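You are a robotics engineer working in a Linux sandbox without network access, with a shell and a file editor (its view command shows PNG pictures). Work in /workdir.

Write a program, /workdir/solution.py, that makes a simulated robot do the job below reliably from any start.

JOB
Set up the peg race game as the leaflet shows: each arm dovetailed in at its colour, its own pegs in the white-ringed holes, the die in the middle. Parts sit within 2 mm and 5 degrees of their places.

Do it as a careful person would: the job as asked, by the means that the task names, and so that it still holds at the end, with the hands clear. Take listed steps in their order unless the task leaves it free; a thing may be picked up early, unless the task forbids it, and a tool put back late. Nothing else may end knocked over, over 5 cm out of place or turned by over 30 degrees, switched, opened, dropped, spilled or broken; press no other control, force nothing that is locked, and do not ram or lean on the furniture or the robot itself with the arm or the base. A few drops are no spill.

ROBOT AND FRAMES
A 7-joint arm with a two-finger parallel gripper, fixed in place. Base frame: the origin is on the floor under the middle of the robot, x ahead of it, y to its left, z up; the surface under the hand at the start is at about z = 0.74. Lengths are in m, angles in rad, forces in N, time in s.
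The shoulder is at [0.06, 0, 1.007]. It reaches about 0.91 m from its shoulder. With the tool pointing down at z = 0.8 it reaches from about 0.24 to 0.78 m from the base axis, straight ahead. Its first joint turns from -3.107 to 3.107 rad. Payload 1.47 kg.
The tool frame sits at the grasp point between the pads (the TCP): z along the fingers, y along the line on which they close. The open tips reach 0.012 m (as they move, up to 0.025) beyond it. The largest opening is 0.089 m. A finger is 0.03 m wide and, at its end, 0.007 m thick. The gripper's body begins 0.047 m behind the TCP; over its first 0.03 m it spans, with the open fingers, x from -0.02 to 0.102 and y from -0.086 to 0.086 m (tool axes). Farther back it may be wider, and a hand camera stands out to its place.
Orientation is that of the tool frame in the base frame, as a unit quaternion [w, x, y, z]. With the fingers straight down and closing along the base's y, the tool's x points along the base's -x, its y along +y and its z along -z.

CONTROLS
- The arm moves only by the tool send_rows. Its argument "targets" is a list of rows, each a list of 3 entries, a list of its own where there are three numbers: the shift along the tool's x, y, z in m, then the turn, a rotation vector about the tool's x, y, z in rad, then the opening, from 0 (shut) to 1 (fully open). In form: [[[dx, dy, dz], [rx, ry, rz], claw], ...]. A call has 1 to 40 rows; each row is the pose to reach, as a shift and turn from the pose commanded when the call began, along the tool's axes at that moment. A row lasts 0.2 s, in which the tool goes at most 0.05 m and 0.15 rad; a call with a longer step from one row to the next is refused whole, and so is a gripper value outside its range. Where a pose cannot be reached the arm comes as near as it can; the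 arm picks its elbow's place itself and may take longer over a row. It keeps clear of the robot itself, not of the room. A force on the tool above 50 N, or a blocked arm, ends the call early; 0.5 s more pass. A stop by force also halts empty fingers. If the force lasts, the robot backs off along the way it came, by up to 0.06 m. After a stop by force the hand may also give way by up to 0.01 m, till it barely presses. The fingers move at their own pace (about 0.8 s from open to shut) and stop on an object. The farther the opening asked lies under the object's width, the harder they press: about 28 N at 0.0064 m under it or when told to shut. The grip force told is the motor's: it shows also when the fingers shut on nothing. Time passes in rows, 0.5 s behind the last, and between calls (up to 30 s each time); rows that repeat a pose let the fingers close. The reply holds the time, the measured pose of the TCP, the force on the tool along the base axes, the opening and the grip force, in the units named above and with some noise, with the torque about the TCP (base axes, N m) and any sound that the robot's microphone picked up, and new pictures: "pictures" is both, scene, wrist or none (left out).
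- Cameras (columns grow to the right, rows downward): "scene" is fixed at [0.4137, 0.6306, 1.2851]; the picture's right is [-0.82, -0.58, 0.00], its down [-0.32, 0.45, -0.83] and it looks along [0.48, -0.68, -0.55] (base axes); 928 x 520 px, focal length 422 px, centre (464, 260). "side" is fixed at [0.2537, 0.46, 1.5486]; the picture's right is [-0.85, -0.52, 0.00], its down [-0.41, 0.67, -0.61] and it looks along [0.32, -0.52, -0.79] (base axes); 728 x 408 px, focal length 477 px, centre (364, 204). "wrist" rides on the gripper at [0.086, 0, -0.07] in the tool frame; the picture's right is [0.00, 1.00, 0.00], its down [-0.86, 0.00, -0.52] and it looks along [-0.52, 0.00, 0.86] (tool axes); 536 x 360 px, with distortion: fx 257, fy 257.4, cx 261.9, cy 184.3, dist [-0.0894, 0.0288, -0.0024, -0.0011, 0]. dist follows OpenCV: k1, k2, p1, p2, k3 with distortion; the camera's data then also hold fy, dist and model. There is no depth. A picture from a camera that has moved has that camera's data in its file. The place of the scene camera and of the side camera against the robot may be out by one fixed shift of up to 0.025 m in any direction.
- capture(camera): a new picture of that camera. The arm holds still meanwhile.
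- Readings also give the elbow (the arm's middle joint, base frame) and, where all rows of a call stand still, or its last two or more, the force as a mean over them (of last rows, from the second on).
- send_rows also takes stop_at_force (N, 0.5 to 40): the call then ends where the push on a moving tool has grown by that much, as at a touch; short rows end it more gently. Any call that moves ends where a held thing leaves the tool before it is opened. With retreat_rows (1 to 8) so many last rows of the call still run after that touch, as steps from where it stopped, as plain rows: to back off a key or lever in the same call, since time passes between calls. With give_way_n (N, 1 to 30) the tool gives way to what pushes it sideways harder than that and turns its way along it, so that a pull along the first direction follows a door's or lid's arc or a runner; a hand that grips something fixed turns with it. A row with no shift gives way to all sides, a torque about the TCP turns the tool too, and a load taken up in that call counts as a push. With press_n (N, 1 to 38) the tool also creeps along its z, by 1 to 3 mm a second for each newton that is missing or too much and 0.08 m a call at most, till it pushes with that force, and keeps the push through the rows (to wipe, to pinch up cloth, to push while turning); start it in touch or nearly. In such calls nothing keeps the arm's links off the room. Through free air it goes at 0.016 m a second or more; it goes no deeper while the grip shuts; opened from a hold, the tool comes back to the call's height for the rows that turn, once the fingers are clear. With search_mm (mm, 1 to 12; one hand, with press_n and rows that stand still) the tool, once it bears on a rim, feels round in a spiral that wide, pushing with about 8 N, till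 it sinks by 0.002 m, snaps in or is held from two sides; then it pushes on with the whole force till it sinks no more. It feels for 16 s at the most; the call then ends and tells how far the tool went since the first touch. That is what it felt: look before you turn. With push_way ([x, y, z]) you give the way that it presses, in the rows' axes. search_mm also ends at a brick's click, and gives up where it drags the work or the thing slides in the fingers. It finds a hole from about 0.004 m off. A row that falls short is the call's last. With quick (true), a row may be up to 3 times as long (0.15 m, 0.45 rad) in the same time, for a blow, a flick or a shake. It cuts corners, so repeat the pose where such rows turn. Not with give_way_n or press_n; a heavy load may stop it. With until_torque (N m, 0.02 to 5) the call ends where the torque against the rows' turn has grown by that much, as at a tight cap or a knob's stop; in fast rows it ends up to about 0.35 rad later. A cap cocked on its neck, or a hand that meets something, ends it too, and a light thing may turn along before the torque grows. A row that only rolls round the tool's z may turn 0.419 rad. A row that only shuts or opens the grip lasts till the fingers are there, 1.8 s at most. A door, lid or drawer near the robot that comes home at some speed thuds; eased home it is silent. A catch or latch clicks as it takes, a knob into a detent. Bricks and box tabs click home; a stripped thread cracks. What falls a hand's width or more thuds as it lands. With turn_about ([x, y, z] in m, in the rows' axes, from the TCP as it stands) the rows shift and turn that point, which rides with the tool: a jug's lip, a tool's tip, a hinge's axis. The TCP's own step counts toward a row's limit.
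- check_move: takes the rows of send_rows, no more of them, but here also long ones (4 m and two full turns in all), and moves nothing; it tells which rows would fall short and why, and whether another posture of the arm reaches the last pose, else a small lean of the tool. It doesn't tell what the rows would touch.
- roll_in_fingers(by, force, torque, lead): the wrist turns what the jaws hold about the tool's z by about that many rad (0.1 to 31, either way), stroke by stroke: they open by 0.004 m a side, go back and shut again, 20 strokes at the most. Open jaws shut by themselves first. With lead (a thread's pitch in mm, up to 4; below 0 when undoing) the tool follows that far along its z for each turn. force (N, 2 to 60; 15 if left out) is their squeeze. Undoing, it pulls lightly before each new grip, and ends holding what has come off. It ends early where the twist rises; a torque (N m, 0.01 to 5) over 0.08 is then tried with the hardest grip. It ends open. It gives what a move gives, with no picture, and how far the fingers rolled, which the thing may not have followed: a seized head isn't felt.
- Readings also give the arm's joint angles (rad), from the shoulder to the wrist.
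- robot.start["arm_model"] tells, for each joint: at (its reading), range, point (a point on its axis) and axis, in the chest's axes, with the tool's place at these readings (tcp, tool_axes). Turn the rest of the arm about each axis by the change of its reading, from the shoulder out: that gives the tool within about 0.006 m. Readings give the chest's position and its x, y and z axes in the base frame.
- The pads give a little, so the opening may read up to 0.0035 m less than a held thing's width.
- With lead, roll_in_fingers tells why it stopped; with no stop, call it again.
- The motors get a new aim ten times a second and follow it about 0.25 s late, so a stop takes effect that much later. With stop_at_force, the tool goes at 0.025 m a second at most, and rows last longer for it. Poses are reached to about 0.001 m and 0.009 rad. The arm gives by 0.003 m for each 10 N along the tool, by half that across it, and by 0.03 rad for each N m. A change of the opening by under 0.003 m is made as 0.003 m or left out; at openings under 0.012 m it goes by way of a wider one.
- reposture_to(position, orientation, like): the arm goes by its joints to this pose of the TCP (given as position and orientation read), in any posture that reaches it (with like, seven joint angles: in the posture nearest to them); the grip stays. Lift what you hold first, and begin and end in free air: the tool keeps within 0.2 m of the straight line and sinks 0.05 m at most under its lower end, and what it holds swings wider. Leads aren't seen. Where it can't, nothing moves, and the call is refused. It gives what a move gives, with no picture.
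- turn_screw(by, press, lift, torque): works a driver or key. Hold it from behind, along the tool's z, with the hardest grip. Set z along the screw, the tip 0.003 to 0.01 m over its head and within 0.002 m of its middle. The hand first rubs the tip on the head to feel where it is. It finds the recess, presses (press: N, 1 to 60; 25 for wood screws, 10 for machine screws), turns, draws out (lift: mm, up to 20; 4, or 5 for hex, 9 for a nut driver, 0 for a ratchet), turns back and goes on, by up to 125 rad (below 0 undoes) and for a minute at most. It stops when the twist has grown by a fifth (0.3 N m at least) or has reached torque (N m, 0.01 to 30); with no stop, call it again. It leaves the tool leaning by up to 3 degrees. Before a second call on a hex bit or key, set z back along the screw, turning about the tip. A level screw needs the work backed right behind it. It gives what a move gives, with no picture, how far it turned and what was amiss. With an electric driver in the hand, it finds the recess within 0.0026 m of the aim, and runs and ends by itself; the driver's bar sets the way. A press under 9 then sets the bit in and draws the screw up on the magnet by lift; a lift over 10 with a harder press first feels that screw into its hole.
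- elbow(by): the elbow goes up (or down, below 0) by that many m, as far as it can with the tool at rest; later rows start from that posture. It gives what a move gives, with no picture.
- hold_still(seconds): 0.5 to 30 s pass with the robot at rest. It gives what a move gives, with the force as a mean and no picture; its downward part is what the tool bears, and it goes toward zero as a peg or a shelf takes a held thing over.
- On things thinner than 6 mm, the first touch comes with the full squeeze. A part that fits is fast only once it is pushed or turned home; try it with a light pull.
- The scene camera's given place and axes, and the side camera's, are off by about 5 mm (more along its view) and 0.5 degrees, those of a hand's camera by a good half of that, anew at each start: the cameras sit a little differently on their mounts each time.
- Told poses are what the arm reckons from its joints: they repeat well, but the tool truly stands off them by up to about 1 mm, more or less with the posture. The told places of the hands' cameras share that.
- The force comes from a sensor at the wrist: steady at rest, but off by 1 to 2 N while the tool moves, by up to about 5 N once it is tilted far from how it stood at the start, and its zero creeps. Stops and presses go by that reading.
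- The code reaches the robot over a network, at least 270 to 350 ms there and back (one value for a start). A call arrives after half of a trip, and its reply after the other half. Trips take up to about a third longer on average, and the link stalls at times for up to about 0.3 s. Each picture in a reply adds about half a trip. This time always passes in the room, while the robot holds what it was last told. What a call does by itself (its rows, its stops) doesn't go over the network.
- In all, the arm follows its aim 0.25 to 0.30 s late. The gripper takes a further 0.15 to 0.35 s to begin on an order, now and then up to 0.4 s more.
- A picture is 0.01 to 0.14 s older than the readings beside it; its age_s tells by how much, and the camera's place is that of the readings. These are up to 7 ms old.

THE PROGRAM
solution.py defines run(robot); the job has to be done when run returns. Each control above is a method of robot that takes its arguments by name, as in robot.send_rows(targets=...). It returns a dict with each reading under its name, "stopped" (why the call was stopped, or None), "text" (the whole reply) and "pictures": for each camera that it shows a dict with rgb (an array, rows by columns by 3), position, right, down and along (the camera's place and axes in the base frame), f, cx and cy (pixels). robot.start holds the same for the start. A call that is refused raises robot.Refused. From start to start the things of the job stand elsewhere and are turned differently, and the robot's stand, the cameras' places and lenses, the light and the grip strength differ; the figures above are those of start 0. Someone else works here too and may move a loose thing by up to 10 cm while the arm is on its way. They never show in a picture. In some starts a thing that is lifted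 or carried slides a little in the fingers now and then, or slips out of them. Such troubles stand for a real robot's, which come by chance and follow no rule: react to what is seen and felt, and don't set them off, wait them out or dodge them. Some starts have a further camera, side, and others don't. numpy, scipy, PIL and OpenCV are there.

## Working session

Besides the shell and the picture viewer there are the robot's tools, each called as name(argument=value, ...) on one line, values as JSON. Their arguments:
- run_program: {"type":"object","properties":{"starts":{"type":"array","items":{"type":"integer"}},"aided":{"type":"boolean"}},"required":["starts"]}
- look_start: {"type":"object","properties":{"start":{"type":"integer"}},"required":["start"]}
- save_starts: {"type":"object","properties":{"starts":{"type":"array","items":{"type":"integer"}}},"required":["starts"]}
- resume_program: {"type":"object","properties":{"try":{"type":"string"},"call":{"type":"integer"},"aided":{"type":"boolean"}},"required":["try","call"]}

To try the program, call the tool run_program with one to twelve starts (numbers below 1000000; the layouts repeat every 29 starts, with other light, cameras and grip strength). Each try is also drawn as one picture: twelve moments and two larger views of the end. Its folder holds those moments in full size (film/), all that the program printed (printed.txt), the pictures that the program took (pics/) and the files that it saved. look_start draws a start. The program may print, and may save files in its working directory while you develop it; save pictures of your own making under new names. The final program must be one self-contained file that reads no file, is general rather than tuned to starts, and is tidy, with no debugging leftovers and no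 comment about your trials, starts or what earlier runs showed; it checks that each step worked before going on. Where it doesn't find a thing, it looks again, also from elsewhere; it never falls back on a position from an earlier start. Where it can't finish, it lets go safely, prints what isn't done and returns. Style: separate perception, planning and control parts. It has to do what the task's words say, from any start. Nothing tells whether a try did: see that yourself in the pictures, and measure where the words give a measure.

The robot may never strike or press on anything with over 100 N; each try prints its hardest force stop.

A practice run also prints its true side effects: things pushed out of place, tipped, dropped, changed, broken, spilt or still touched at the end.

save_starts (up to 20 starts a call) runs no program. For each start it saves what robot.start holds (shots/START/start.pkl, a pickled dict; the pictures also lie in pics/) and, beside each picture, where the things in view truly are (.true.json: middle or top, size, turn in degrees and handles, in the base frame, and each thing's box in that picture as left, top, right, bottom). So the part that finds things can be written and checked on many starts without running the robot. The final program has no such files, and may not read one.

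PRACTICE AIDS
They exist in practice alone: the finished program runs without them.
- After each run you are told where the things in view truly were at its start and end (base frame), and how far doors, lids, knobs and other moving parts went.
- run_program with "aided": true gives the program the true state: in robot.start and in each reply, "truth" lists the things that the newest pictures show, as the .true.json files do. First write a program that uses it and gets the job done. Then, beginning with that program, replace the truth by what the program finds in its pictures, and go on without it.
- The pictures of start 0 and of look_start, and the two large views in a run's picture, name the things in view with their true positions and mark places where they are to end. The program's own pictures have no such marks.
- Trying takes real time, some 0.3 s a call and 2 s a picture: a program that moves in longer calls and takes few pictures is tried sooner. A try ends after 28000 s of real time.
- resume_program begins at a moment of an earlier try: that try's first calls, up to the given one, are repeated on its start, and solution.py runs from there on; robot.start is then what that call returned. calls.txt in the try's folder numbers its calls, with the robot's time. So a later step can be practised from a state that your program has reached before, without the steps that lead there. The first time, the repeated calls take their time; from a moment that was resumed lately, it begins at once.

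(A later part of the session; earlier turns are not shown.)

```bash
cd /workdir && ls && wc -l src/* && cat src/10_model.py
```

```text
base.py
base2.py
cal4.npy
cam.py
dev.py
exp1.py
exp2.py
exp3.py
explib.py
m1.py
m2.py
m3.py
m4.py
m5.py
m6.py
m7.py
pics
runs
sheet.py
shots
solution.py
src
start0
tab.py
tab.txt
v
  272 src/10_model.py
  326 src/20_view.py
   88 src/50_control.py
  686 total
"""Sets up the peg race game: hub, four dovetailed arms, eight pegs and the die.

The file has five parts: models (shapes of the parts and of the hand), perception
(hand camera -> poses), planning (where to build, how to grip), control (arm
motion) and the task (the leaflet's steps, each one checked before the next).
"""
from dataclasses import dataclass, field, replace
from itertools import combinations

import cv2
import numpy as np
from scipy.optimize import least_squares
from scipy.spatial.transform import Rotation

# =============================================================================
# Models
# =============================================================================

TABLE = 0.74
THICK = 0.018                       # of hub, arms and peg blocks
TOP = TABLE + THICK
UP = np.array([0.0, 0.0, 1.0])
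COLOURS = ("green", "blue", "red", "yellow")    # anticlockwise round the hub


def wrap(angle):
    return (angle + np.pi) % (2 * np.pi) - np.pi


def unit(v):
    return v / np.maximum(np.linalg.norm(v, axis=-1, keepdims=True), 1e-12)


def turn(rotvec):
    return Rotation.from_rotvec(rotvec).as_matrix()


def turn_z(angle):
    c, s = np.cos(angle), np.sin(angle)
    return np.array([[c, -s, 0.0], [s, c, 0.0], [0.0, 0.0, 1.0]])


def heading(v):
    return float(np.arctan2(v[1], v[0]))


def toward(angle):
    return np.array([np.cos(angle), np.sin(angle), 0.0])


def grid(xs, ys, zs=(0.0,)):
    return np.stack(np.meshgrid(xs, ys, zs, indexing="ij"), -1).reshape(-1, 3)


def span(low, high, step):
    return np.linspace(low, high, int(np.ceil((high - low) / step - 1e-9)) + 1)


def circle(radius, count, centre=(0.0, 0.0, 0.0)):
    angles = np.arange(count) * 2 * np.pi / count
    return np.c_[radius * np.cos(angles), radius * np.sin(angles), 0 * angles] + centre


def outline(corners, step):
    """Points along a closed polygon."""
    corners = np.asarray(corners, float)
    sides = zip(corners, np.roll(corners, -1, 0))
    return np.vstack([np.linspace(a, b, max(1, round(np.linalg.norm(b - a) / step)), endpoint=False)
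                      for a, b in sides])


class Frame:
    """A rigid pose. frame(points) maps the frame's own points to its parent."""

    def __init__(self, p=(0.0, 0.0, 0.0), R=np.eye(3)):
        self.p, self.R = np.array(p, float), np.array(R, float)

    @classmethod
    def flat(cls, x, y, z, yaw):
        return cls((x, y, z), turn_z(yaw))

    def __call__(self, points):
        return np.asarray(points, float) @ self.R.T + self.p

    def __matmul__(self, other):
        return Frame(self(other.p), self.R @ other.R)

    def local(self, points):
        return (np.asarray(points, float) - self.p) @ self.R

    @property
    def inverse(self):
        return Frame(-self.p @ self.R, self.R.T)

    @property
    def yaw(self):
        return heading(self.R[:, 0])

    @property
    def tilt(self):
        return float(np.arccos(np.clip(self.R[2, 2], -1, 1)))

    def moved(self, twist):
        """Shifted, and turned about its own origin, along the parent's axes."""
        return Frame(self.p + twist[:3], turn(twist[3:]) @ self.R)

    def gap(self, other):
        """Distance and angle to another pose."""
        return (float(np.linalg.norm(self.p - other.p)),
                float(Rotation.from_matrix(self.R.T @ other.R).magnitude()))


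# Hub: origin in the middle of its top, x toward the green socket.
HUB_HALF = 0.045
SOCKET_NECK = 0.0115                # half width at the mouth
MARK_NEAR, MARK_FAR, MARK_FLARE = 0.0126, 0.0284, 0.553
POCKET_HALF = 0.0103

# Arm: origin on its top where the dovetail begins, x toward the ringed end.
ARM_LENGTH, ARM_HALF = 0.088, 0.026
TAIL = np.array([[0, 0.011, 0], [-0.016, 0.016, 0], [-0.016, -0.016, 0], [0, -0.011, 0]])
HOLES = grid(0.013 + 0.021 * np.arange(4), (-0.0165, 0.0, 0.0165))
RINGED = (9, 11)
HOLE_RADIUS, RING_RADIUS = 0.004, 0.0092
JOINT_GAP = 0.0002

# Peg: origin at the end of its stem, z toward the head. Rows are height, radius.
PEG_LENGTH, STEM_LENGTH, STEM_RADIUS, HEAD_RADIUS = 0.038, 0.013, 0.0038, 0.0075
HEAD_PROFILE = np.array([[0.013, 0.0070], [0.021, 0.0072], [0.030, 0.0073], [0.033, 0.0067],
                         [0.0355, 0.0052], [0.0372, 0.0030], [0.038, 0.0005]])
HEAD_MIDDLE = np.array([0.0, 0.0, 0.026])
LYING_PITCH = np.radians(93)

DIE_HALF = 0.0095                   # origin in the middle of its top
BLOCK_HALF = (0.075, 0.0225)        # origin in the middle of its top
BLOCK_HOLES = grid((-0.054, -0.018, 0.018, 0.054), (0.0,))

# Leaflet: origin in the middle of its foot, x toward the wall behind it.
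LEAFLET_HALF, LEAFLET_LEAN, LEAFLET_HEIGHT, LEAFLET_DEPTH = 0.21, 0.14, 0.268, 0.2
WALL_BEHIND, SHELF_DEPTH, SHELF_HEIGHT = 0.245, 0.12, 1.12


def socket(colour):
    """Place of an arm in the hub's frame."""
    angle = COLOURS.index(colour) * np.pi / 2
    return Frame(toward(angle) * (HUB_HALF + JOINT_GAP), turn_z(angle))


def prism(xs, ys, height):
    return grid(xs, ys, (0.0, -height))


HEAD_POINTS = np.vstack([circle(r, 32, (0, 0, h)) for h, r in HEAD_PROFILE])
STEM_POINTS = np.vstack([circle(STEM_RADIUS, 24, (0, 0, h)) for h in (0.0, STEM_LENGTH)])
HULLS = {
    "hub": prism((-HUB_HALF, HUB_HALF), (-HUB_HALF, HUB_HALF), THICK),
    "arm": np.vstack([prism((0, ARM_LENGTH), (-ARM_HALF, ARM_HALF), THICK), TAIL, TAIL - THICK * UP]),
    "peg": np.vstack([HEAD_POINTS[::4], STEM_POINTS[::3]]),
    "die": prism((-DIE_HALF, DIE_HALF), (-DIE_HALF, DIE_HALF), 2 * DIE_HALF),
    "block": prism((-BLOCK_HALF[0], BLOCK_HALF[0]), (-BLOCK_HALF[1], BLOCK_HALF[1]), THICK),
    "leaflet": np.vstack([grid((0, LEAFLET_DEPTH), (-LEAFLET_HALF, LEAFLET_HALF)),
                          grid((LEAFLET_LEAN,), (-LEAFLET_HALF, LEAFLET_HALF), (LEAFLET_HEIGHT,))]),
}


@dataclass(eq=False)
class Thing:
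    kind: str
    pose: Frame
    colour: str = None
    score: float = 0.0

    @property
    def name(self):
        return f"{self.colour} {self.kind}" if self.colour else self.kind

    @property
    def hull(self):
        return self.pose(HULLS[self.kind])

    @property
    def middle(self):
        if self.kind == "peg":
            return self.pose(HEAD_MIDDLE)
        return self.pose((ARM_LENGTH / 2, 0, 0)) if self.kind == "arm" else self.pose.p


def lying_peg(head, direction, floor=TABLE):
    """Pose of a peg on its side, from its head's middle and the heading from stem to head."""
    R = turn_z(direction) @ turn((0, np.pi - LYING_PITCH, 0))
    return Frame(np.array([head[0], head[1], floor + HEAD_RADIUS - 0.0002]) - R @ HEAD_MIDDLE, R)


# The hand, in the tool frame.
FULL_OPEN = 0.0887
FINGER_HALF = 0.015
CAMERA_AT = np.array([0.0863, 0.0, -0.0703])


def finger_tip(opening):
    """How far the finger tips reach beyond the TCP: they swing on a four-bar linkage."""
    return float(np.sqrt(0.0547 ** 2 - (opening / 2 - 0.0093) ** 2) - 0.030)


def finger_boxes(opening):
    """Rows of low and high corners: tip, shank, knuckle and links of either finger."""
    tip, y = finger_tip(opening), opening / 2
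    right = np.array([
        [[-FINGER_HALF, y, tip - 0.023], [FINGER_HALF, y + 0.007, tip]],
        [[-FINGER_HALF, y, tip - 0.045], [FINGER_HALF, y + 0.014, tip - 0.023]],
        [[-0.016, y + 0.002, tip - 0.060], [0.016, y + 0.024, tip - 0.045]],
        [[-0.018, 0.008, tip - 0.075], [0.018, y + 0.036, tip - 0.058]]])
    left = right.copy()
    left[:, :, 1] = -right[:, ::-1, 1]
    return np.concatenate([right, left])


def body_boxes(opening):
    """Gripper body with its linkage, camera with its bracket, and the last wrist link."""
    wide = 0.064 + 0.25 * opening
    return np.array([
        [[-0.020, -wide, -0.100], [0.020, wide, -0.047]],
        [[0.020, -0.030, -0.110], [0.102, 0.030, -0.047]],
        [[0.020, -0.030, -0.160], [0.112, 0.030, -0.065]],
        [[-0.040, -0.056, -0.160], [0.040, 0.056, -0.077]],
        [[-0.048, -0.048, -0.300], [0.048, 0.048, -0.160]]])


def box_corners(box):
    return grid(box[:, 0], box[:, 1], box[:, 2])


@dataclass(frozen=True, eq=False)
class Stance:
    """A pose of the tool with the fingers closing on a level line.

    side is the heading of the camera's side of the hand. It is not wrapped, so that it
    also tells how the wrist is wound. lean tips the fingers toward that heading.
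    """
    p: np.ndarray
    side: float
    lean: float = 0.0

    @property
    def R(self):
        return turn_z(self.side) @ turn((0, -self.lean, 0)) @ np.diag([1.0, -1.0, -1.0])

    @property
    def frame(self):
        return Frame(self.p, self.R)

    def shifted(self, by):
        return replace(self, p=self.p + by)

    def raised(self, by):
        return self.shifted(by * UP)

    def backed(self, by):
        return self.shifted(-by * self.R[:, 2])

    def at_height(self, z):
        return self.raised(z - self.p[2])

    def blend(self, other, share):
        return Stance(self.p + share * (other.p - self.p), self.side + share * (other.side - self.side),
                      self.lean + share * (other.lean - self.lean))


def stance_with(point, in_tool, side, lean):
    """The stance that puts a point of the tool frame on a point of the room, wrist unwound."""
    p = point - Stance(point, side, lean).R @ np.asarray(in_tool, float)
    return Stance(p, heading(p) + wrap(side - heading(p)), lean)
```

```bash
cd /workdir && cat src/20_view.py
```

```text
# =============================================================================
# Perception: one picture
# =============================================================================

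OTHER, BARE, WOOD, BROWN, WHITE, DARK, HIDDEN = range(7)
LABEL = {colour: HIDDEN + 1 + k for k, colour in enumerate(COLOURS)}
# Mixes of table-relative R, G, B that are high on a paint and near zero on greys and on the table.
PAINT = {"green": (-1, 1, 0), "blue": (-0.5, -0.5, 1), "red": (1, -1, 0), "yellow": (0, 1, -1)}
BRIGHTEST = {"green": (0, 1, 0), "blue": (0, 0, 1), "red": (1, 0, 0), "yellow": (0.5, 0.5, 0)}
DIMMEST = {"green": (1, 0, 0), "blue": (1, 0, 0), "red": (0, 1, 0), "yellow": (0, 0, 1)}


def disc(radius):
    return cv2.getStructuringElement(cv2.MORPH_ELLIPSE, (2 * radius + 1, 2 * radius + 1))


def blobs(mask, least):
    """Area, middle and pixel mask of each connected patch."""
    count, index, stats, middles = cv2.connectedComponentsWithStats(mask.astype(np.uint8), connectivity=4)
    return [(stats[k, 4], middles[k], index == k) for k in range(1, count) if stats[k, 4] >= least]


class Camera:
    """What is learnt about the hand camera during a run."""

    def __init__(self):
        self.mount = np.zeros(6)    # true against told pose, in the camera's own axes
        self.table_tint = None


class View:
    """A picture of the hand camera with its geometry and a label for each pixel."""

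    def __init__(self, reply, camera):
        picture = reply["pictures"]["wrist"]
        self.camera = camera
        self.rgb = np.asarray(picture["rgb"], np.float32)
        self.height, self.width = self.rgb.shape[:2]
        self.focal = np.array([picture["f"], picture.get("fy", picture["f"])])
        self.centre = np.array([picture["cx"], picture["cy"]])
        self.distortion = np.array(picture.get("dist", np.zeros(5)), float)
        self.opening = reply["opening"]
        axes = Rotation.from_matrix(np.c_[picture["right"], picture["down"], picture["along"]]).as_matrix()
        w, x, y, z = reply["orientation"]
        self.tool = Frame(reply["position"], Rotation.from_quat([x, y, z, w]).as_matrix())
        self.told = Frame(self.tool(CAMERA_AT), axes)
        self.pose = self.mounted(camera.mount)
        self.hidden = self.cover([self.tool(box_corners(box)) for box in finger_boxes(self.opening)], 4)
        self._label()

    def mounted(self, mount):
        return self.told @ Frame(mount[:3], turn(mount[3:]))

    def project(self, points, pose=None):
        """Pixels of points of the room; those far outside the lens's field end up off the picture."""
        q = (pose or self.pose).local(points)
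        depth = np.maximum(q[..., 2], 0.5 * np.hypot(q[..., 0], q[..., 1]) + 1e-9)
        x, y = q[..., 0] / depth, q[..., 1] / depth
        k1, k2, p1, p2, k3 = self.distortion
        r2 = x * x + y * y
        gain = 1 + r2 * (k1 + r2 * (k2 + r2 * k3))
        return np.stack([x * gain + 2 * p1 * x * y + p2 * (r2 + 2 * x * x),
                         y * gain + p1 * (r2 + 2 * y * y) + 2 * p2 * x * y], -1) * self.focal + self.centre

    def ray(self, pixels):
        pixels = np.asarray(pixels, float)
        matrix = np.array([[self.focal[0], 0, self.centre[0]], [0, self.focal[1], self.centre[1]], [0, 0, 1]])
        flat = cv2.undistortPointsIter(pixels.reshape(-1, 1, 2), matrix, self.distortion, None, None,
                                       (cv2.TERM_CRITERIA_COUNT, 20, 0)).reshape(-1, 2)
        return unit(np.c_[flat, np.ones(len(flat))] @ self.pose.R.T).reshape(pixels.shape[:-1] + (3,))

    def on_plane(self, pixels, z):
        ray = self.ray(pixels)
        return self.pose.p + ray * ((z - self.pose.p[2]) / np.minimum(ray[..., 2], -1e-3))[..., None]

    def scale(self, point):
        """Pixels per metre at a point."""
        return self.focal[0] / max(self.pose.local(point)[2], 0.03)

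    def cover(self, hulls, margin=0):
        """Mask of the pixels that convex bodies take up."""
        mask = np.zeros((self.height, self.width), np.uint8)
        for hull in hulls:
            edges = np.vstack([hull, (hull + np.roll(hull, 1, 0)) / 2])
            front = edges[self.pose.local(edges)[:, 2] > 0.005]
            if len(front) >= 3:
                cv2.fillConvexPoly(mask, cv2.convexHull(np.round(self.project(front)).astype(np.int32)), 1)
        return (cv2.dilate(mask, disc(margin)) if margin else mask).astype(bool)

    def read(self, image, pixels, outside):
        """Nearest-pixel lookup."""
        u, v = np.round(pixels[..., 0]).astype(int), np.round(pixels[..., 1]).astype(int)
        inside = (u >= 1) & (v >= 1) & (u < self.width - 1) & (v < self.height - 1)
        return np.where(inside, image[np.clip(v, 0, self.height - 1), np.clip(u, 0, self.width - 1)], outside)

    def labels_at(self, points):
        return self.read(self.labels, self.project(points), HIDDEN)

    def share(self, points, *labels):
        """Of the points in sight, the share that has one of the labels; and the share in sight."""
        found = self.labels_at(points)
        seen = found != HIDDEN
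        return float(np.isin(found, labels).sum() / max(seen.sum(), 1)), float(seen.mean())

    def _table_colour(self, tint, light):
        """The commonest tint among the brighter pixels, near the one seen before."""
        usable = ~self.hidden & (light > np.log(35))
        tint, light = tint[usable][::5], light[usable][::5]
        known = self.camera.table_tint
        guess, reach = (np.array([0.13, -0.29]), 0.2) if known is None else (known, 0.08)
        for width in (reach, 0.08, 0.05, 0.04, 0.04):
            near = np.linalg.norm(tint - guess, axis=1) < width
            if near.sum() < 100:
                return guess, np.median(light)
            guess = np.median(tint[near], 0)
        return guess, np.median(light[near])

    def _label(self):
        soft = np.log(cv2.GaussianBlur(self.rgb, (0, 0), 0.7) + 6)
        tint = soft[..., (0, 2)] - soft[..., 1:2]
        light = np.log(np.exp(soft).mean(-1))
        self.tint, level = self._table_colour(tint, light)
        u, v = (tint - self.tint).transpose(2, 0, 1)
        light = light - level
        table = np.exp([self.tint[0], 0, self.tint[1]])
        self.relative = (self.rgb / (np.exp(level) * table / table.mean())).astype(np.float32)
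        labels = np.full(light.shape, OTHER, np.uint8)
        labels[(u > 0.05) & (u < 0.4) & (v < -0.1) & (light > -0.9)] = WOOD
        labels[(u > 0.16) & (u < 0.6) & (v > -0.45) & (v < 0.12) & (light < -0.45)] = BROWN
        labels[(np.abs(u) < 0.09) & (np.abs(v) < 0.12) & (u - v < 0.15) & (light > -1.1)] = BARE
        labels[(v > 0.13) & (v < 0.5) & (u < 0.05) & (u > -0.3) & (light > -0.25)] = WHITE
        labels[light < -1.45] = DARK
        lit = light > -1.9
        labels[lit & (u < -0.35) & (v < 0.25)] = LABEL["green"]
        labels[lit & (v > 0.62) & (u < 0.1)] = LABEL["blue"]
        labels[lit & (u > 0.68) & (v > -0.45)] = LABEL["red"]
        labels[lit & (v < -0.52) & (u > -0.15) & (u < 0.45) & (light > -1.0)] = LABEL["yellow"]
        self.colours = labels.copy()        # also where the fingers may be
        labels[self.hidden] = HIDDEN
        self.labels = labels

    def edges(self, mix, pixels, normals, reach):
        """Finds the steepest fall of a colour mix along each normal: its offset and its step."""
        offsets = np.linspace(-reach - 1, reach + 1, int(8 * (reach + 1)) + 1)
        spots = (pixels[:, None] + normals[:, None] * offsets[:, None]).astype(np.float32)
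        along = (normals[:, None, ::-1] * (0.6, -0.6)).astype(np.float32)
        image = self.relative @ np.asarray(mix, np.float32)
        profile = sum(cv2.remap(image, spots + k * along, None, cv2.INTER_CUBIC,
                                borderMode=cv2.BORDER_REPLICATE) for k in (-1, 0, 1)) / 3
        fall = np.clip(profile[:, :-4] - profile[:, 4:], 0, None)
        offsets = offsets[2:-2]
        peak = (fall * (1 - 0.25 * (offsets / offsets[-1]) ** 2)).argmax(1)
        step = fall[np.arange(len(fall)), peak]
        weight = np.clip(fall - 0.55 * step[:, None], 0, None) * (np.abs(offsets - offsets[peak, None]) < 2.2)
        return (weight * offsets).sum(1) / np.maximum(weight.sum(1), 1e-9), step


# =============================================================================
# Perception: fitting a part's edges to pictures
# =============================================================================

@dataclass
class Matches:
    """Model points, the picture's normals there, and the pixels at which their edges were found."""
    view: View
    points: np.ndarray
    normals: np.ndarray
    pixels: np.ndarray

    def errors(self, pose, camera_pose=None):
        return ((self.view.project(pose(self.points), camera_pose) - self.pixels) * self.normals).sum(1)


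def match_edges(view, pose, points, outward, mix, reach, least, blind=None):
    """Searches along the normals of model edges. Returns normals, pixels and which are usable."""
    pixels = view.project(pose(points))
    along = view.project(pose(points + 1e-4 * np.cross(UP, outward))) - pixels
    normals = unit(along[:, ::-1] * (1, -1))
    normals *= np.sign(((view.project(pose(points + 1e-4 * outward)) - pixels) * normals).sum(1))[:, None]
    offset, step = view.edges(mix, pixels, normals, reach)
    usable = (step > least) & ~view.read(view.hidden if blind is None else blind, pixels, True)
    return normals, pixels + normals * offset[:, None], usable


def gather(view, parts):
    points, normals, pixels = (np.vstack(column) for column in zip(*parts))
    return Matches(view, points, normals, pixels)


def arm_matches(view, thing, reach, blind=None):
    """Rims of the holes and of the white rings. A rim counts only if most of it shows."""
    ring = circle(1.0, 16)
    reach = max(1.0, min(reach, 0.0035) * view.scale(thing.middle))
    parts = []
    for ringed in (False, True):
        centres = HOLES[[k for k in range(len(HOLES)) if (k in RINGED) == ringed]]
        points = (centres[:, None] + ring * (RING_RADIUS if ringed else HOLE_RADIUS)).reshape(-1, 3)
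        mix = DIMMEST[thing.colour] if ringed else -np.array(BRIGHTEST[thing.colour])
        normals, pixels, usable = match_edges(view, thing.pose, points, np.tile(ring, (len(centres), 1)),
                                              mix, reach, 0.06, blind)
        usable = usable.reshape(len(centres), -1)
        usable = (usable & np.roll(usable, len(ring) // 2, 1) & (usable.mean(1, keepdims=True) > 0.7)).ravel()
        parts.append((points[usable], normals[usable], pixels[usable]))
    return gather(view, parts)


def hub_matches(view, thing, reach, blind=None):
    """The flanks and the inner edge of each colour mark."""
    radii = np.linspace(MARK_NEAR + 0.002, MARK_FAR - 0.003, 12)
    points = np.vstack([np.c_[radii, sign * MARK_FLARE * radii, 0 * radii] for sign in (1, -1)]
                       + [grid((MARK_NEAR,), np.linspace(-0.005, 0.005, 8))])
    outward = unit(np.repeat([[-MARK_FLARE, 1, 0], [-MARK_FLARE, -1, 0], [-1, 0, 0]], (12, 12, 8), 0))
    reach = max(1.0, reach * view.scale(thing.middle))
    parts = []
    for colour in COLOURS:
        R = socket(colour).R
        normals, pixels, usable = match_edges(view, thing.pose, points @ R.T, outward @ R.T,
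                                              PAINT[colour], reach, 0.05, blind)
        parts.append(((points @ R.T)[usable], normals[usable], pixels[usable]))
    return gather(view, parts)


def silhouette(view, pose, points, spacing=1.5):
    """Model points along the outline of a convex body, their pixels and the outward normals."""
    pixels = view.project(pose(points))
    order = cv2.convexHull(pixels.astype(np.float32), returnPoints=False).ravel()
    order = np.append(order, order[0])
    length = np.r_[0, np.cumsum(np.linalg.norm(np.diff(pixels[order], axis=0), axis=1))]
    stops = np.linspace(0, length[-1], int(np.clip(length[-1] / spacing, 16, 120)), endpoint=False)
    rim = np.stack([np.interp(stops, length, points[order, k]) for k in range(3)], 1)
    pixels = view.project(pose(rim))
    normals = unit((np.roll(pixels, -1, 0) - np.roll(pixels, 1, 0))[:, ::-1] * (1, -1))
    return rim, pixels, normals * np.sign(((pixels - pixels.mean(0)) * normals).sum(1))[:, None]


def outline_matches(view, thing, points, mix, reach, least, blind):
    rim, pixels, normals = silhouette(view, thing.pose, points)
    offset, step = view.edges(mix, pixels, normals, max(1.0, reach * view.scale(thing.middle)))
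    usable = (step > least) & ~view.read(view.hidden if blind is None else blind, pixels, True)
    return Matches(view, rim[usable], normals[usable], (pixels + normals * offset[:, None])[usable])


def peg_matches(view, thing, reach, blind=None):
    return outline_matches(view, thing, HEAD_POINTS, PAINT[thing.colour], reach, 0.04, blind)


def die_matches(view, thing, reach, blind=None):
    return outline_matches(view, thing, HULLS["die"], (-0.7, 0, 1), reach, 0.03, blind)


MATCHERS = {"arm": arm_matches, "hub": hub_matches, "peg": peg_matches, "die": die_matches}
SLIDE = np.eye(6)[[0, 1]]           # freedoms of a fit, as twists along the room's axes
SHIFT = np.eye(6)[[0, 1, 2]]
FLAT = np.eye(6)[[0, 1, 5]]
FREE = np.eye(6)


@dataclass
class Fit:
    pose: Frame
    count: int                      # edge points that agree with the pose
    share: float                    # their share among all that were found
    matches: list


def fit(thing, views, freedoms, reaches=(0.003, 0.002, 0.001, 0.0007), blind=None, hold=None):
    """Moves a part's pose along the given twists until its edges lie on those in the pictures.

    hold gives the expected size of the move along each twist, for freedoms that barely show.
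    Blur makes a bright patch look larger, so all outlines may also swell alike by a few pixels' tenths.
    """
    pose, pivot = thing.pose, thing.pose.local(thing.middle)
    total = np.zeros(len(freedoms) + 1)
    stiffness = np.diag(1 / np.square([*(np.full(len(freedoms), 0.05) if hold is None else hold), 1.5]))

    def moved(base, amounts):
        return Frame(base(pivot), base.R).moved(amounts @ freedoms) @ Frame(-pivot)

    def misfit(candidate):
        return np.concatenate([m.errors(candidate) for m in found]) + total[-1]

    for reach in reaches:
        found = [MATCHERS[thing.kind](view, replace(thing, pose=pose), reach, blind) for view in views]
        found = [m for m in found if len(m.points) >= 6]
        if not found:
            return Fit(pose, 0, 0.0, [])
        for _ in range(4):
            errors = misfit(pose)
            slopes = [(misfit(moved(pose, 1e-5 * e)) - errors) / 1e-5 for e in np.eye(len(freedoms))]
            slopes = np.stack(slopes + [np.ones(len(errors))], 1)
            weights = 1 / (1 + (errors / max(0.4, 1.5 * np.median(np.abs(errors)))) ** 2)
            step = -np.linalg.solve(slopes.T @ (slopes * weights[:, None]) + stiffness,
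                                    slopes.T @ (errors * weights) + stiffness @ total)
            pose, total = moved(pose, step[:-1]), total + step
    agree = np.abs(misfit(pose)) < 0.9
    return Fit(pose, int(agree.sum()), float(agree.mean()), found)


def calibrate(camera, things, views):
    """Finds how the camera truly sits on the hand, from parts seen flat on the table from several sides."""
    for reaches in ((0.004, 0.003, 0.002, 0.001), (0.001, 0.0007)):
        sightings = []
        for index, thing in enumerate(things):
            for view in views:
                near = np.linalg.norm(thing.middle - view.pose.p) < 0.5
                result = fit(thing, [view], FLAT, reaches) if near else None
                if result and result.count >= 50 and result.share > 0.8:
                    sightings.append((index, result.matches[0]))

        def unpack(x):
            return [thing.pose.moved(x[6 + 3 * k:9 + 3 * k] @ FLAT) for k, thing in enumerate(things)]

        def misfit(x):
            poses = unpack(x)
            errors = [m.errors(poses[k], m.view.mounted(x[:6])) for k, m in sightings]
            return np.concatenate(errors + [x[:3] / 0.002, x[3:6] / 0.004, x[6:] / 0.05])

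        start = np.r_[camera.mount, np.zeros(3 * len(things))]
        solved = least_squares(misfit, start, loss="soft_l1", f_scale=0.5, x_scale=1e-3, max_nfev=25).x
        camera.mount = solved[:6]
        for thing, pose in zip(things, unpack(solved)):
            thing.pose = pose
        for view in views:
            view.pose = view.mounted(camera.mount)
```

```bash
cd /workdir && cat src/50_control.py explib.py exp3.py dev.py sheet.py tab.py
```

```text
# =============================================================================
# Control
# =============================================================================

class Hand:
    """Moves the tool between stances, works the fingers and takes pictures."""

    def __init__(self, robot, camera):
        self.robot, self.camera = robot, camera
        self.reply = robot.start
        self.claw = min(1.0, robot.start["opening"] / FULL_OPEN)
        self._adopt_reading()

    @property
    def measured(self):
        w, x, y, z = self.reply["orientation"]
        return Frame(self.reply["position"], Rotation.from_quat([x, y, z, w]).as_matrix())

    @property
    def joints(self):
        return np.array(self.reply["joint angles"], float)

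    @property
    def opening(self):
        return self.reply["opening"]

    def _adopt_reading(self, side_near=None):
        """Takes the measured pose for the commanded one, which a stop leaves unknown."""
        self.aim = self.measured
        R = self.aim.R
        side = heading(R[:, 1]) + np.pi / 2
        if side_near is None:
            side_near = heading(self.aim.p) - self.joints[6]
        self.stance = Stance(self.aim.p, side_near + wrap(side - side_near), float(np.arctan2(R[2, 0], -R[2, 2])))

    def _row(self, stance):
        return [self.aim.local(stance.p).tolist(),
                Rotation.from_matrix(self.aim.R.T @ stance.R).as_rotvec().tolist(), float(self.claw)]

    def _send(self, path, **options):
        self.reply = self.robot.send_rows(targets=[self._row(stance) for stance in path], **options)
        self.stance, self.aim = path[-1], path[-1].frame
        off, turned = self.aim.gap(self.measured)
        if self.reply["stopped"] or off > 0.003 or turned > 0.03:
            self._adopt_reading(self.stance.side)
            return False
        return True

    def move(self, *goals, speed=0.2, rest=0, look=False, touch=None):
        """Goes through the stances on straight lines. Tells whether it got there."""
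        path, last = [], self.stance
        for goal in goals:
            rows = max(np.linalg.norm(goal.p - last.p) / (0.2 * speed),
                       np.hypot(goal.side - last.side, goal.lean - last.lean) / 0.14, 1)
            path += [last.blend(goal, share) for share in span(0, 1, 1 / rows)[1:]]
            last = goal
        path += [last] * rest
        options = {"stop_at_force": touch} if touch else {}
        while path:
            count = next((k for k, stance in enumerate(path[:40]) if self.aim.gap(stance.frame)[1] > 2.4), 40)
            part, path = path[:count], path[count:]
            if not self._send(part, **options, **({"pictures": "wrist"} if look and not path else {})):
                return False
        return True

    def look(self, *goals, **options):
        """Moves, comes to rest and takes a picture."""
        self.move(*(goals or (self.stance,)), rest=1, look=True, **options)
        if "wrist" not in (self.reply.get("pictures") or {}):
            self._send([self.stance], pictures="wrist")
        return View(self.reply, self.camera)

    def set_opening(self, opening):
        """The next move takes the fingers to this opening on its way."""
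        self.claw = float(np.clip(opening / FULL_OPEN, 0, 1))

    def grip(self, opening):
        self.set_opening(opening)
        self._send([self.stance])
        return self.opening

    def reposture(self, stance, like):
        x, y, z, w = Rotation.from_matrix(stance.R).as_quat().tolist()
        self.reply = self.robot.reposture_to(position=stance.p.tolist(), orientation=[w, x, y, z],
                                             like=[float(q) for q in like])
        self._adopt_reading(stance.side)

import pickle
LOG=open('log.txt','w')
def say(*a):
    print(*[np.round(x,4) if isinstance(x,(np.ndarray,float)) else x for x in a],file=LOG,flush=True)
np.set_printoptions(suppress=True,linewidth=200)
class Rec:
    def __init__(s,robot): s._r=robot; s.start=robot.start; s.Refused=robot.Refused; s.n=0; s.f=open('log.pkl','wb'); pickle.dump((0,'start',{},robot.start),s.f)
    def __getattr__(s,k):
        def call(**kw):
            r=getattr(s._r,k)(**kw); s.n+=1; pickle.dump((s.n,k,kw,r),s.f); s.f.flush(); return r
        return call
def truth_things(robot):
    out=[];ac=iter(['red','yellow','green','blue']);pc=iter('green red yellow blue red blue green yellow'.split())
    for t in robot.start['truth']:
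        c=t['centre'];y=np.radians(t['yaw'])+np.pi/2
        if t['name']=='game hub': out.append(Thing('hub',Frame.flat(c[0],c[1],TOP,y)))
        if t['name']=='game arm': out.append(Thing('arm',Frame.flat(c[0],c[1],TOP,y)@Frame((-0.036,0,0)),next(ac)))
        if t['name']=='game peg': out.append(Thing('peg',Frame((c[0],c[1],c[2]-0.019)),next(pc)))
        if t['name']=='game die': out.append(Thing('die',Frame.flat(c[0],c[1],TABLE+0.019,y)))
    return out
def run(robot):
    robot=Rec(robot); cam=Camera(); h=Hand(robot,cam); T=truth_things(robot)
    hub=T[0]; arms={t.colour:t for t in T if t.kind=='arm'}
    def st(tag): say(robot.n,tag,'err',(h.measured.p-h.aim.p)*1000,'p',h.measured.p,'F',h.reply['contact_force'],'open',h.opening,h.reply['finger_force'],'stop',h.reply['stopped'])
    az=heading(hub.middle)
    h.reposture(Stance(np.array([0.42,-0.03,1.0]),az,0.4),[az,-0.6,0,2.5,0,0.8,0]); say(h.joints)
    vs=[h.look()]; cam.table_tint=vs[0].tint
    for s,l,z in((2.1,0.3,0.08),(0,0.5,0.05),(-2.1,0.0,0.07)):
        vs.append(h.look(stance_with(hub.middle,(0,0,z),az+s,l))); st('cal')
    calibrate(cam,[hub]+list(arms.values()),vs); say('mount',cam.mount*1000)
    for v in vs: f=fit(hub,[v],FLAT); say(f.pose.p,np.degrees(f.pose.yaw),f.count,f.share)
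    # hub by a lobe: finger in the blue socket, other on the red side's face
    side=hub.pose.yaw+np.pi/2; side=side if abs(wrap(side-az))<1.6 else side+np.pi
    pt=hub.pose((-(0.045+0.0115)/2,0.046,-THICK+0.004))
    g=stance_with(pt,(0,0,finger_tip(0.0335)),side,0)
    h.set_opening(0.0335+0.010); h.look(g.raised(0.03)); h.move(g,touch=5); st('hub down'); h.look()
    h.grip(0.0); st('hub grip'); v=h.look(g.raised(0.06)); st('lifted')
    inh=g.frame.inverse@hub.pose
    f=fit(replace(hub,pose=v.tool@inh),[v],FREE); say('hub in hand',f.pose.p,(v.tool@inh).p,f.pose.tilt,f.count,f.share)
    site=Frame.flat(0.345,-0.2,TOP,hub.pose.yaw+0.25); tool=site@inh.inverse
    g=Stance(tool.p,g.side+0.25,0)
    h.move(g.raised(0.06),g.raised(0.004)); h.move(g.raised(-0.002),touch=3); st('hub placed'); h.grip(0.0435); 
    v=h.look(g.raised(0.06)); hub.pose=site
    f=fit(hub,[v],FLAT); say('hub',f.pose.p,np.degrees(f.pose.yaw),site.p,np.degrees(site.yaw),f.count,f.share); hub.pose=f.pose
    arm=arms['green']
    def grasp(pose): return stance_with(pose((0.03,0,-THICK+0.003)),(0,0,finger_tip(0.052)),pose.yaw+np.pi,0)
    g=grasp(arm.pose); h.set_opening(0.064); v=h.look(g.raised(0.06),g.raised(0.03)); f=fit(arm,[v],FLAT); arm.pose=f.pose; say('arm',f.pose.p,f.count,f.share)
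    g=grasp(arm.pose); h.move(g,touch=5); st('arm down'); h.grip(0); st('arm grip'); inh=h.measured.inverse@arm.pose
    h.move(g.raised(0.06))
    g=grasp(hub.pose@socket('green')); h.move(g.raised(0.06))
    def servo(off):
        nonlocal inh
        v=h.look(g.raised(0.022).shifted(corr[0]))
        for it in range(4):
            a=fit(replace(arm,pose=v.tool@inh),[v],FREE); inh=v.tool.inverse@a.pose
            b=fit(hub,[v],FLAT,blind=v.hidden|v.cover([replace(arm,pose=a.pose).hull],2)); hub.pose=b.pose
            goal=hub.pose@socket('green')@Frame((off[0],off[1],0)); e=goal.local(a.pose((-0.008,0,-THICK)))-(-0.008,0,0); dy=wrap(a.pose.yaw-goal.yaw)
            say('  servo',e*1000,np.degrees(dy),'tilt',np.degrees(a.pose.tilt),'inh',inh.p*1000,a.count,a.share,b.count,b.share,hub.pose.p,np.degrees(hub.pose.yaw),(h.measured.p-h.aim.p)*1000)
            if np.hypot(*e[:2])<0.0001 and abs(dy)<0.003: break
            piv=a.pose((-0.008,0,0)); s=h.stance
            v=h.look(Stance(piv+turn_z(-dy)@(s.p-piv)-goal.R@(e*(1,1,0)),s.side-dy,s.lean))
        return e[2]
    corr=[np.zeros(3)]
    for off in [(0,0),(0,0.3),(0,-0.3),(0,0.6),(0,-0.6),(0,1),(0.3,0),(-0.3,0),(0.6,0),(-0.6,0),(1,0),(0,0)]:
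        gap=servo(np.array(off)/1000); z0=h.measured.p[2]; s=h.stance
        ok=h.move(s.raised(-gap-0.005),speed=0.01,touch=3); st('try %s'%(off,)); say('   => OFF',off,'depth',(z0-h.measured.p[2]-gap)*1000,ok)
        h.move(h.stance.raised(0.008),speed=0.03)
        g=s.raised(-0.022)
    gap=servo((0,0)); h.move(h.stance.raised(-gap-0.020),speed=0.02,touch=8); st('home'); h.look(); h.grip(0.064); h.look(h.stance.raised(0.06))
import glob,pickle,sys
def source(upto='99'):
    return ''.join(open(f).read() for f in sorted(glob.glob('/workdir/src/*.py')) if f.split('/')[-1][:2]<=upto)
import types
S=types.ModuleType('S'); sys.modules['S']=S
exec(compile(source(),'solution','exec'),S.__dict__)
globals().update({k:v for k,v in S.__dict__.items() if not k.startswith('__')})
from sheet import sheet
np.set_printoptions(suppress=True,linewidth=200,precision=4)
PAL=np.array([(255,0,255),(120,140,140),(60,160,230),(20,40,90),(255,255,255),(0,0,0),(70,70,70),(0,200,0),(255,0,0),(0,0,255),(0,255,255)],np.uint8)
def bgr(v): return np.ascontiguousarray(v.rgb[...,::-1].astype(np.uint8))
def crop(v,P,half=45,k=5,pts=(),pts2=()):
    c=np.round(v.project(P)).astype(int); im=cv2.copyMakeBorder(bgr(v),half,half,half,half,0)
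    c=np.clip(c,0,[v.width-1,v.height-1])
    im=cv2.resize(im[c[1]:c[1]+2*half,c[0]:c[0]+2*half],None,fx=k,fy=k,interpolation=cv2.INTER_CUBIC)
    for q,col in((pts,(0,255,255)),(pts2,(255,0,255))):
        for p in q: cv2.circle(im,tuple(np.round((p-c+half+0.5)*k-0.5).astype(int).tolist()),1,col,-1)
    return im
import cv2,sys,numpy as np
def sheet(files,cols,scale,out,labels=None):
    ims=[]
    for i,f in enumerate(files):
        im=cv2.imread(f) if isinstance(f,str) else f
        im=cv2.resize(im,None,fx=scale,fy=scale,interpolation=cv2.INTER_AREA if scale<1 else cv2.INTER_CUBIC)
        if labels: cv2.putText(im,str(labels[i]),(4,18),0,0.6,(0,255,255),2)
        ims.append(im)
    h=max(i.shape[0] for i in ims); w=max(i.shape[1] for i in ims)
    rows=(len(ims)+cols-1)//cols
    S=np.zeros((rows*h,cols*w,3),np.uint8)
    for i,im in enumerate(ims): S[i//cols*h:i//cols*h+im.shape[0],i%cols*w:i%cols*w+im.shape[1]]=im
    cv2.imwrite(out,S)
import json,glob,pickle,sys,os
import numpy as np
def things(s):
    out={}
    for f in glob.glob(f'shots/{s}/pics/*.true.json'):
        for t in json.load(open(f))['things']:
            out[(t['name'],tuple(t['centre']))]=t
    return list(out.values())
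if __name__=='__main__':
  for s in sorted(int(x) for x in os.listdir('shots')):
    st=pickle.load(open(f'shots/{s}/start.pkl','rb'))
    print('==',s,st['position'],list(st['pictures']),st['chest position'],st['joint angles'])
    for t in sorted(things(s),key=lambda t:t['name']):
        print('   ',t['name'],t['centre'],t['size'] if t['name'] not in('game peg','game arm','game hub','peg block') or s==0 else '',t['yaw'],t['tilt'] or '', 'r=%.2f'%np.hypot(*t['centre'][:2]), {k:v for k,v in t.items() if k not in('name','centre','size','yaw','tilt','foot_top_z','box')} or '')
```

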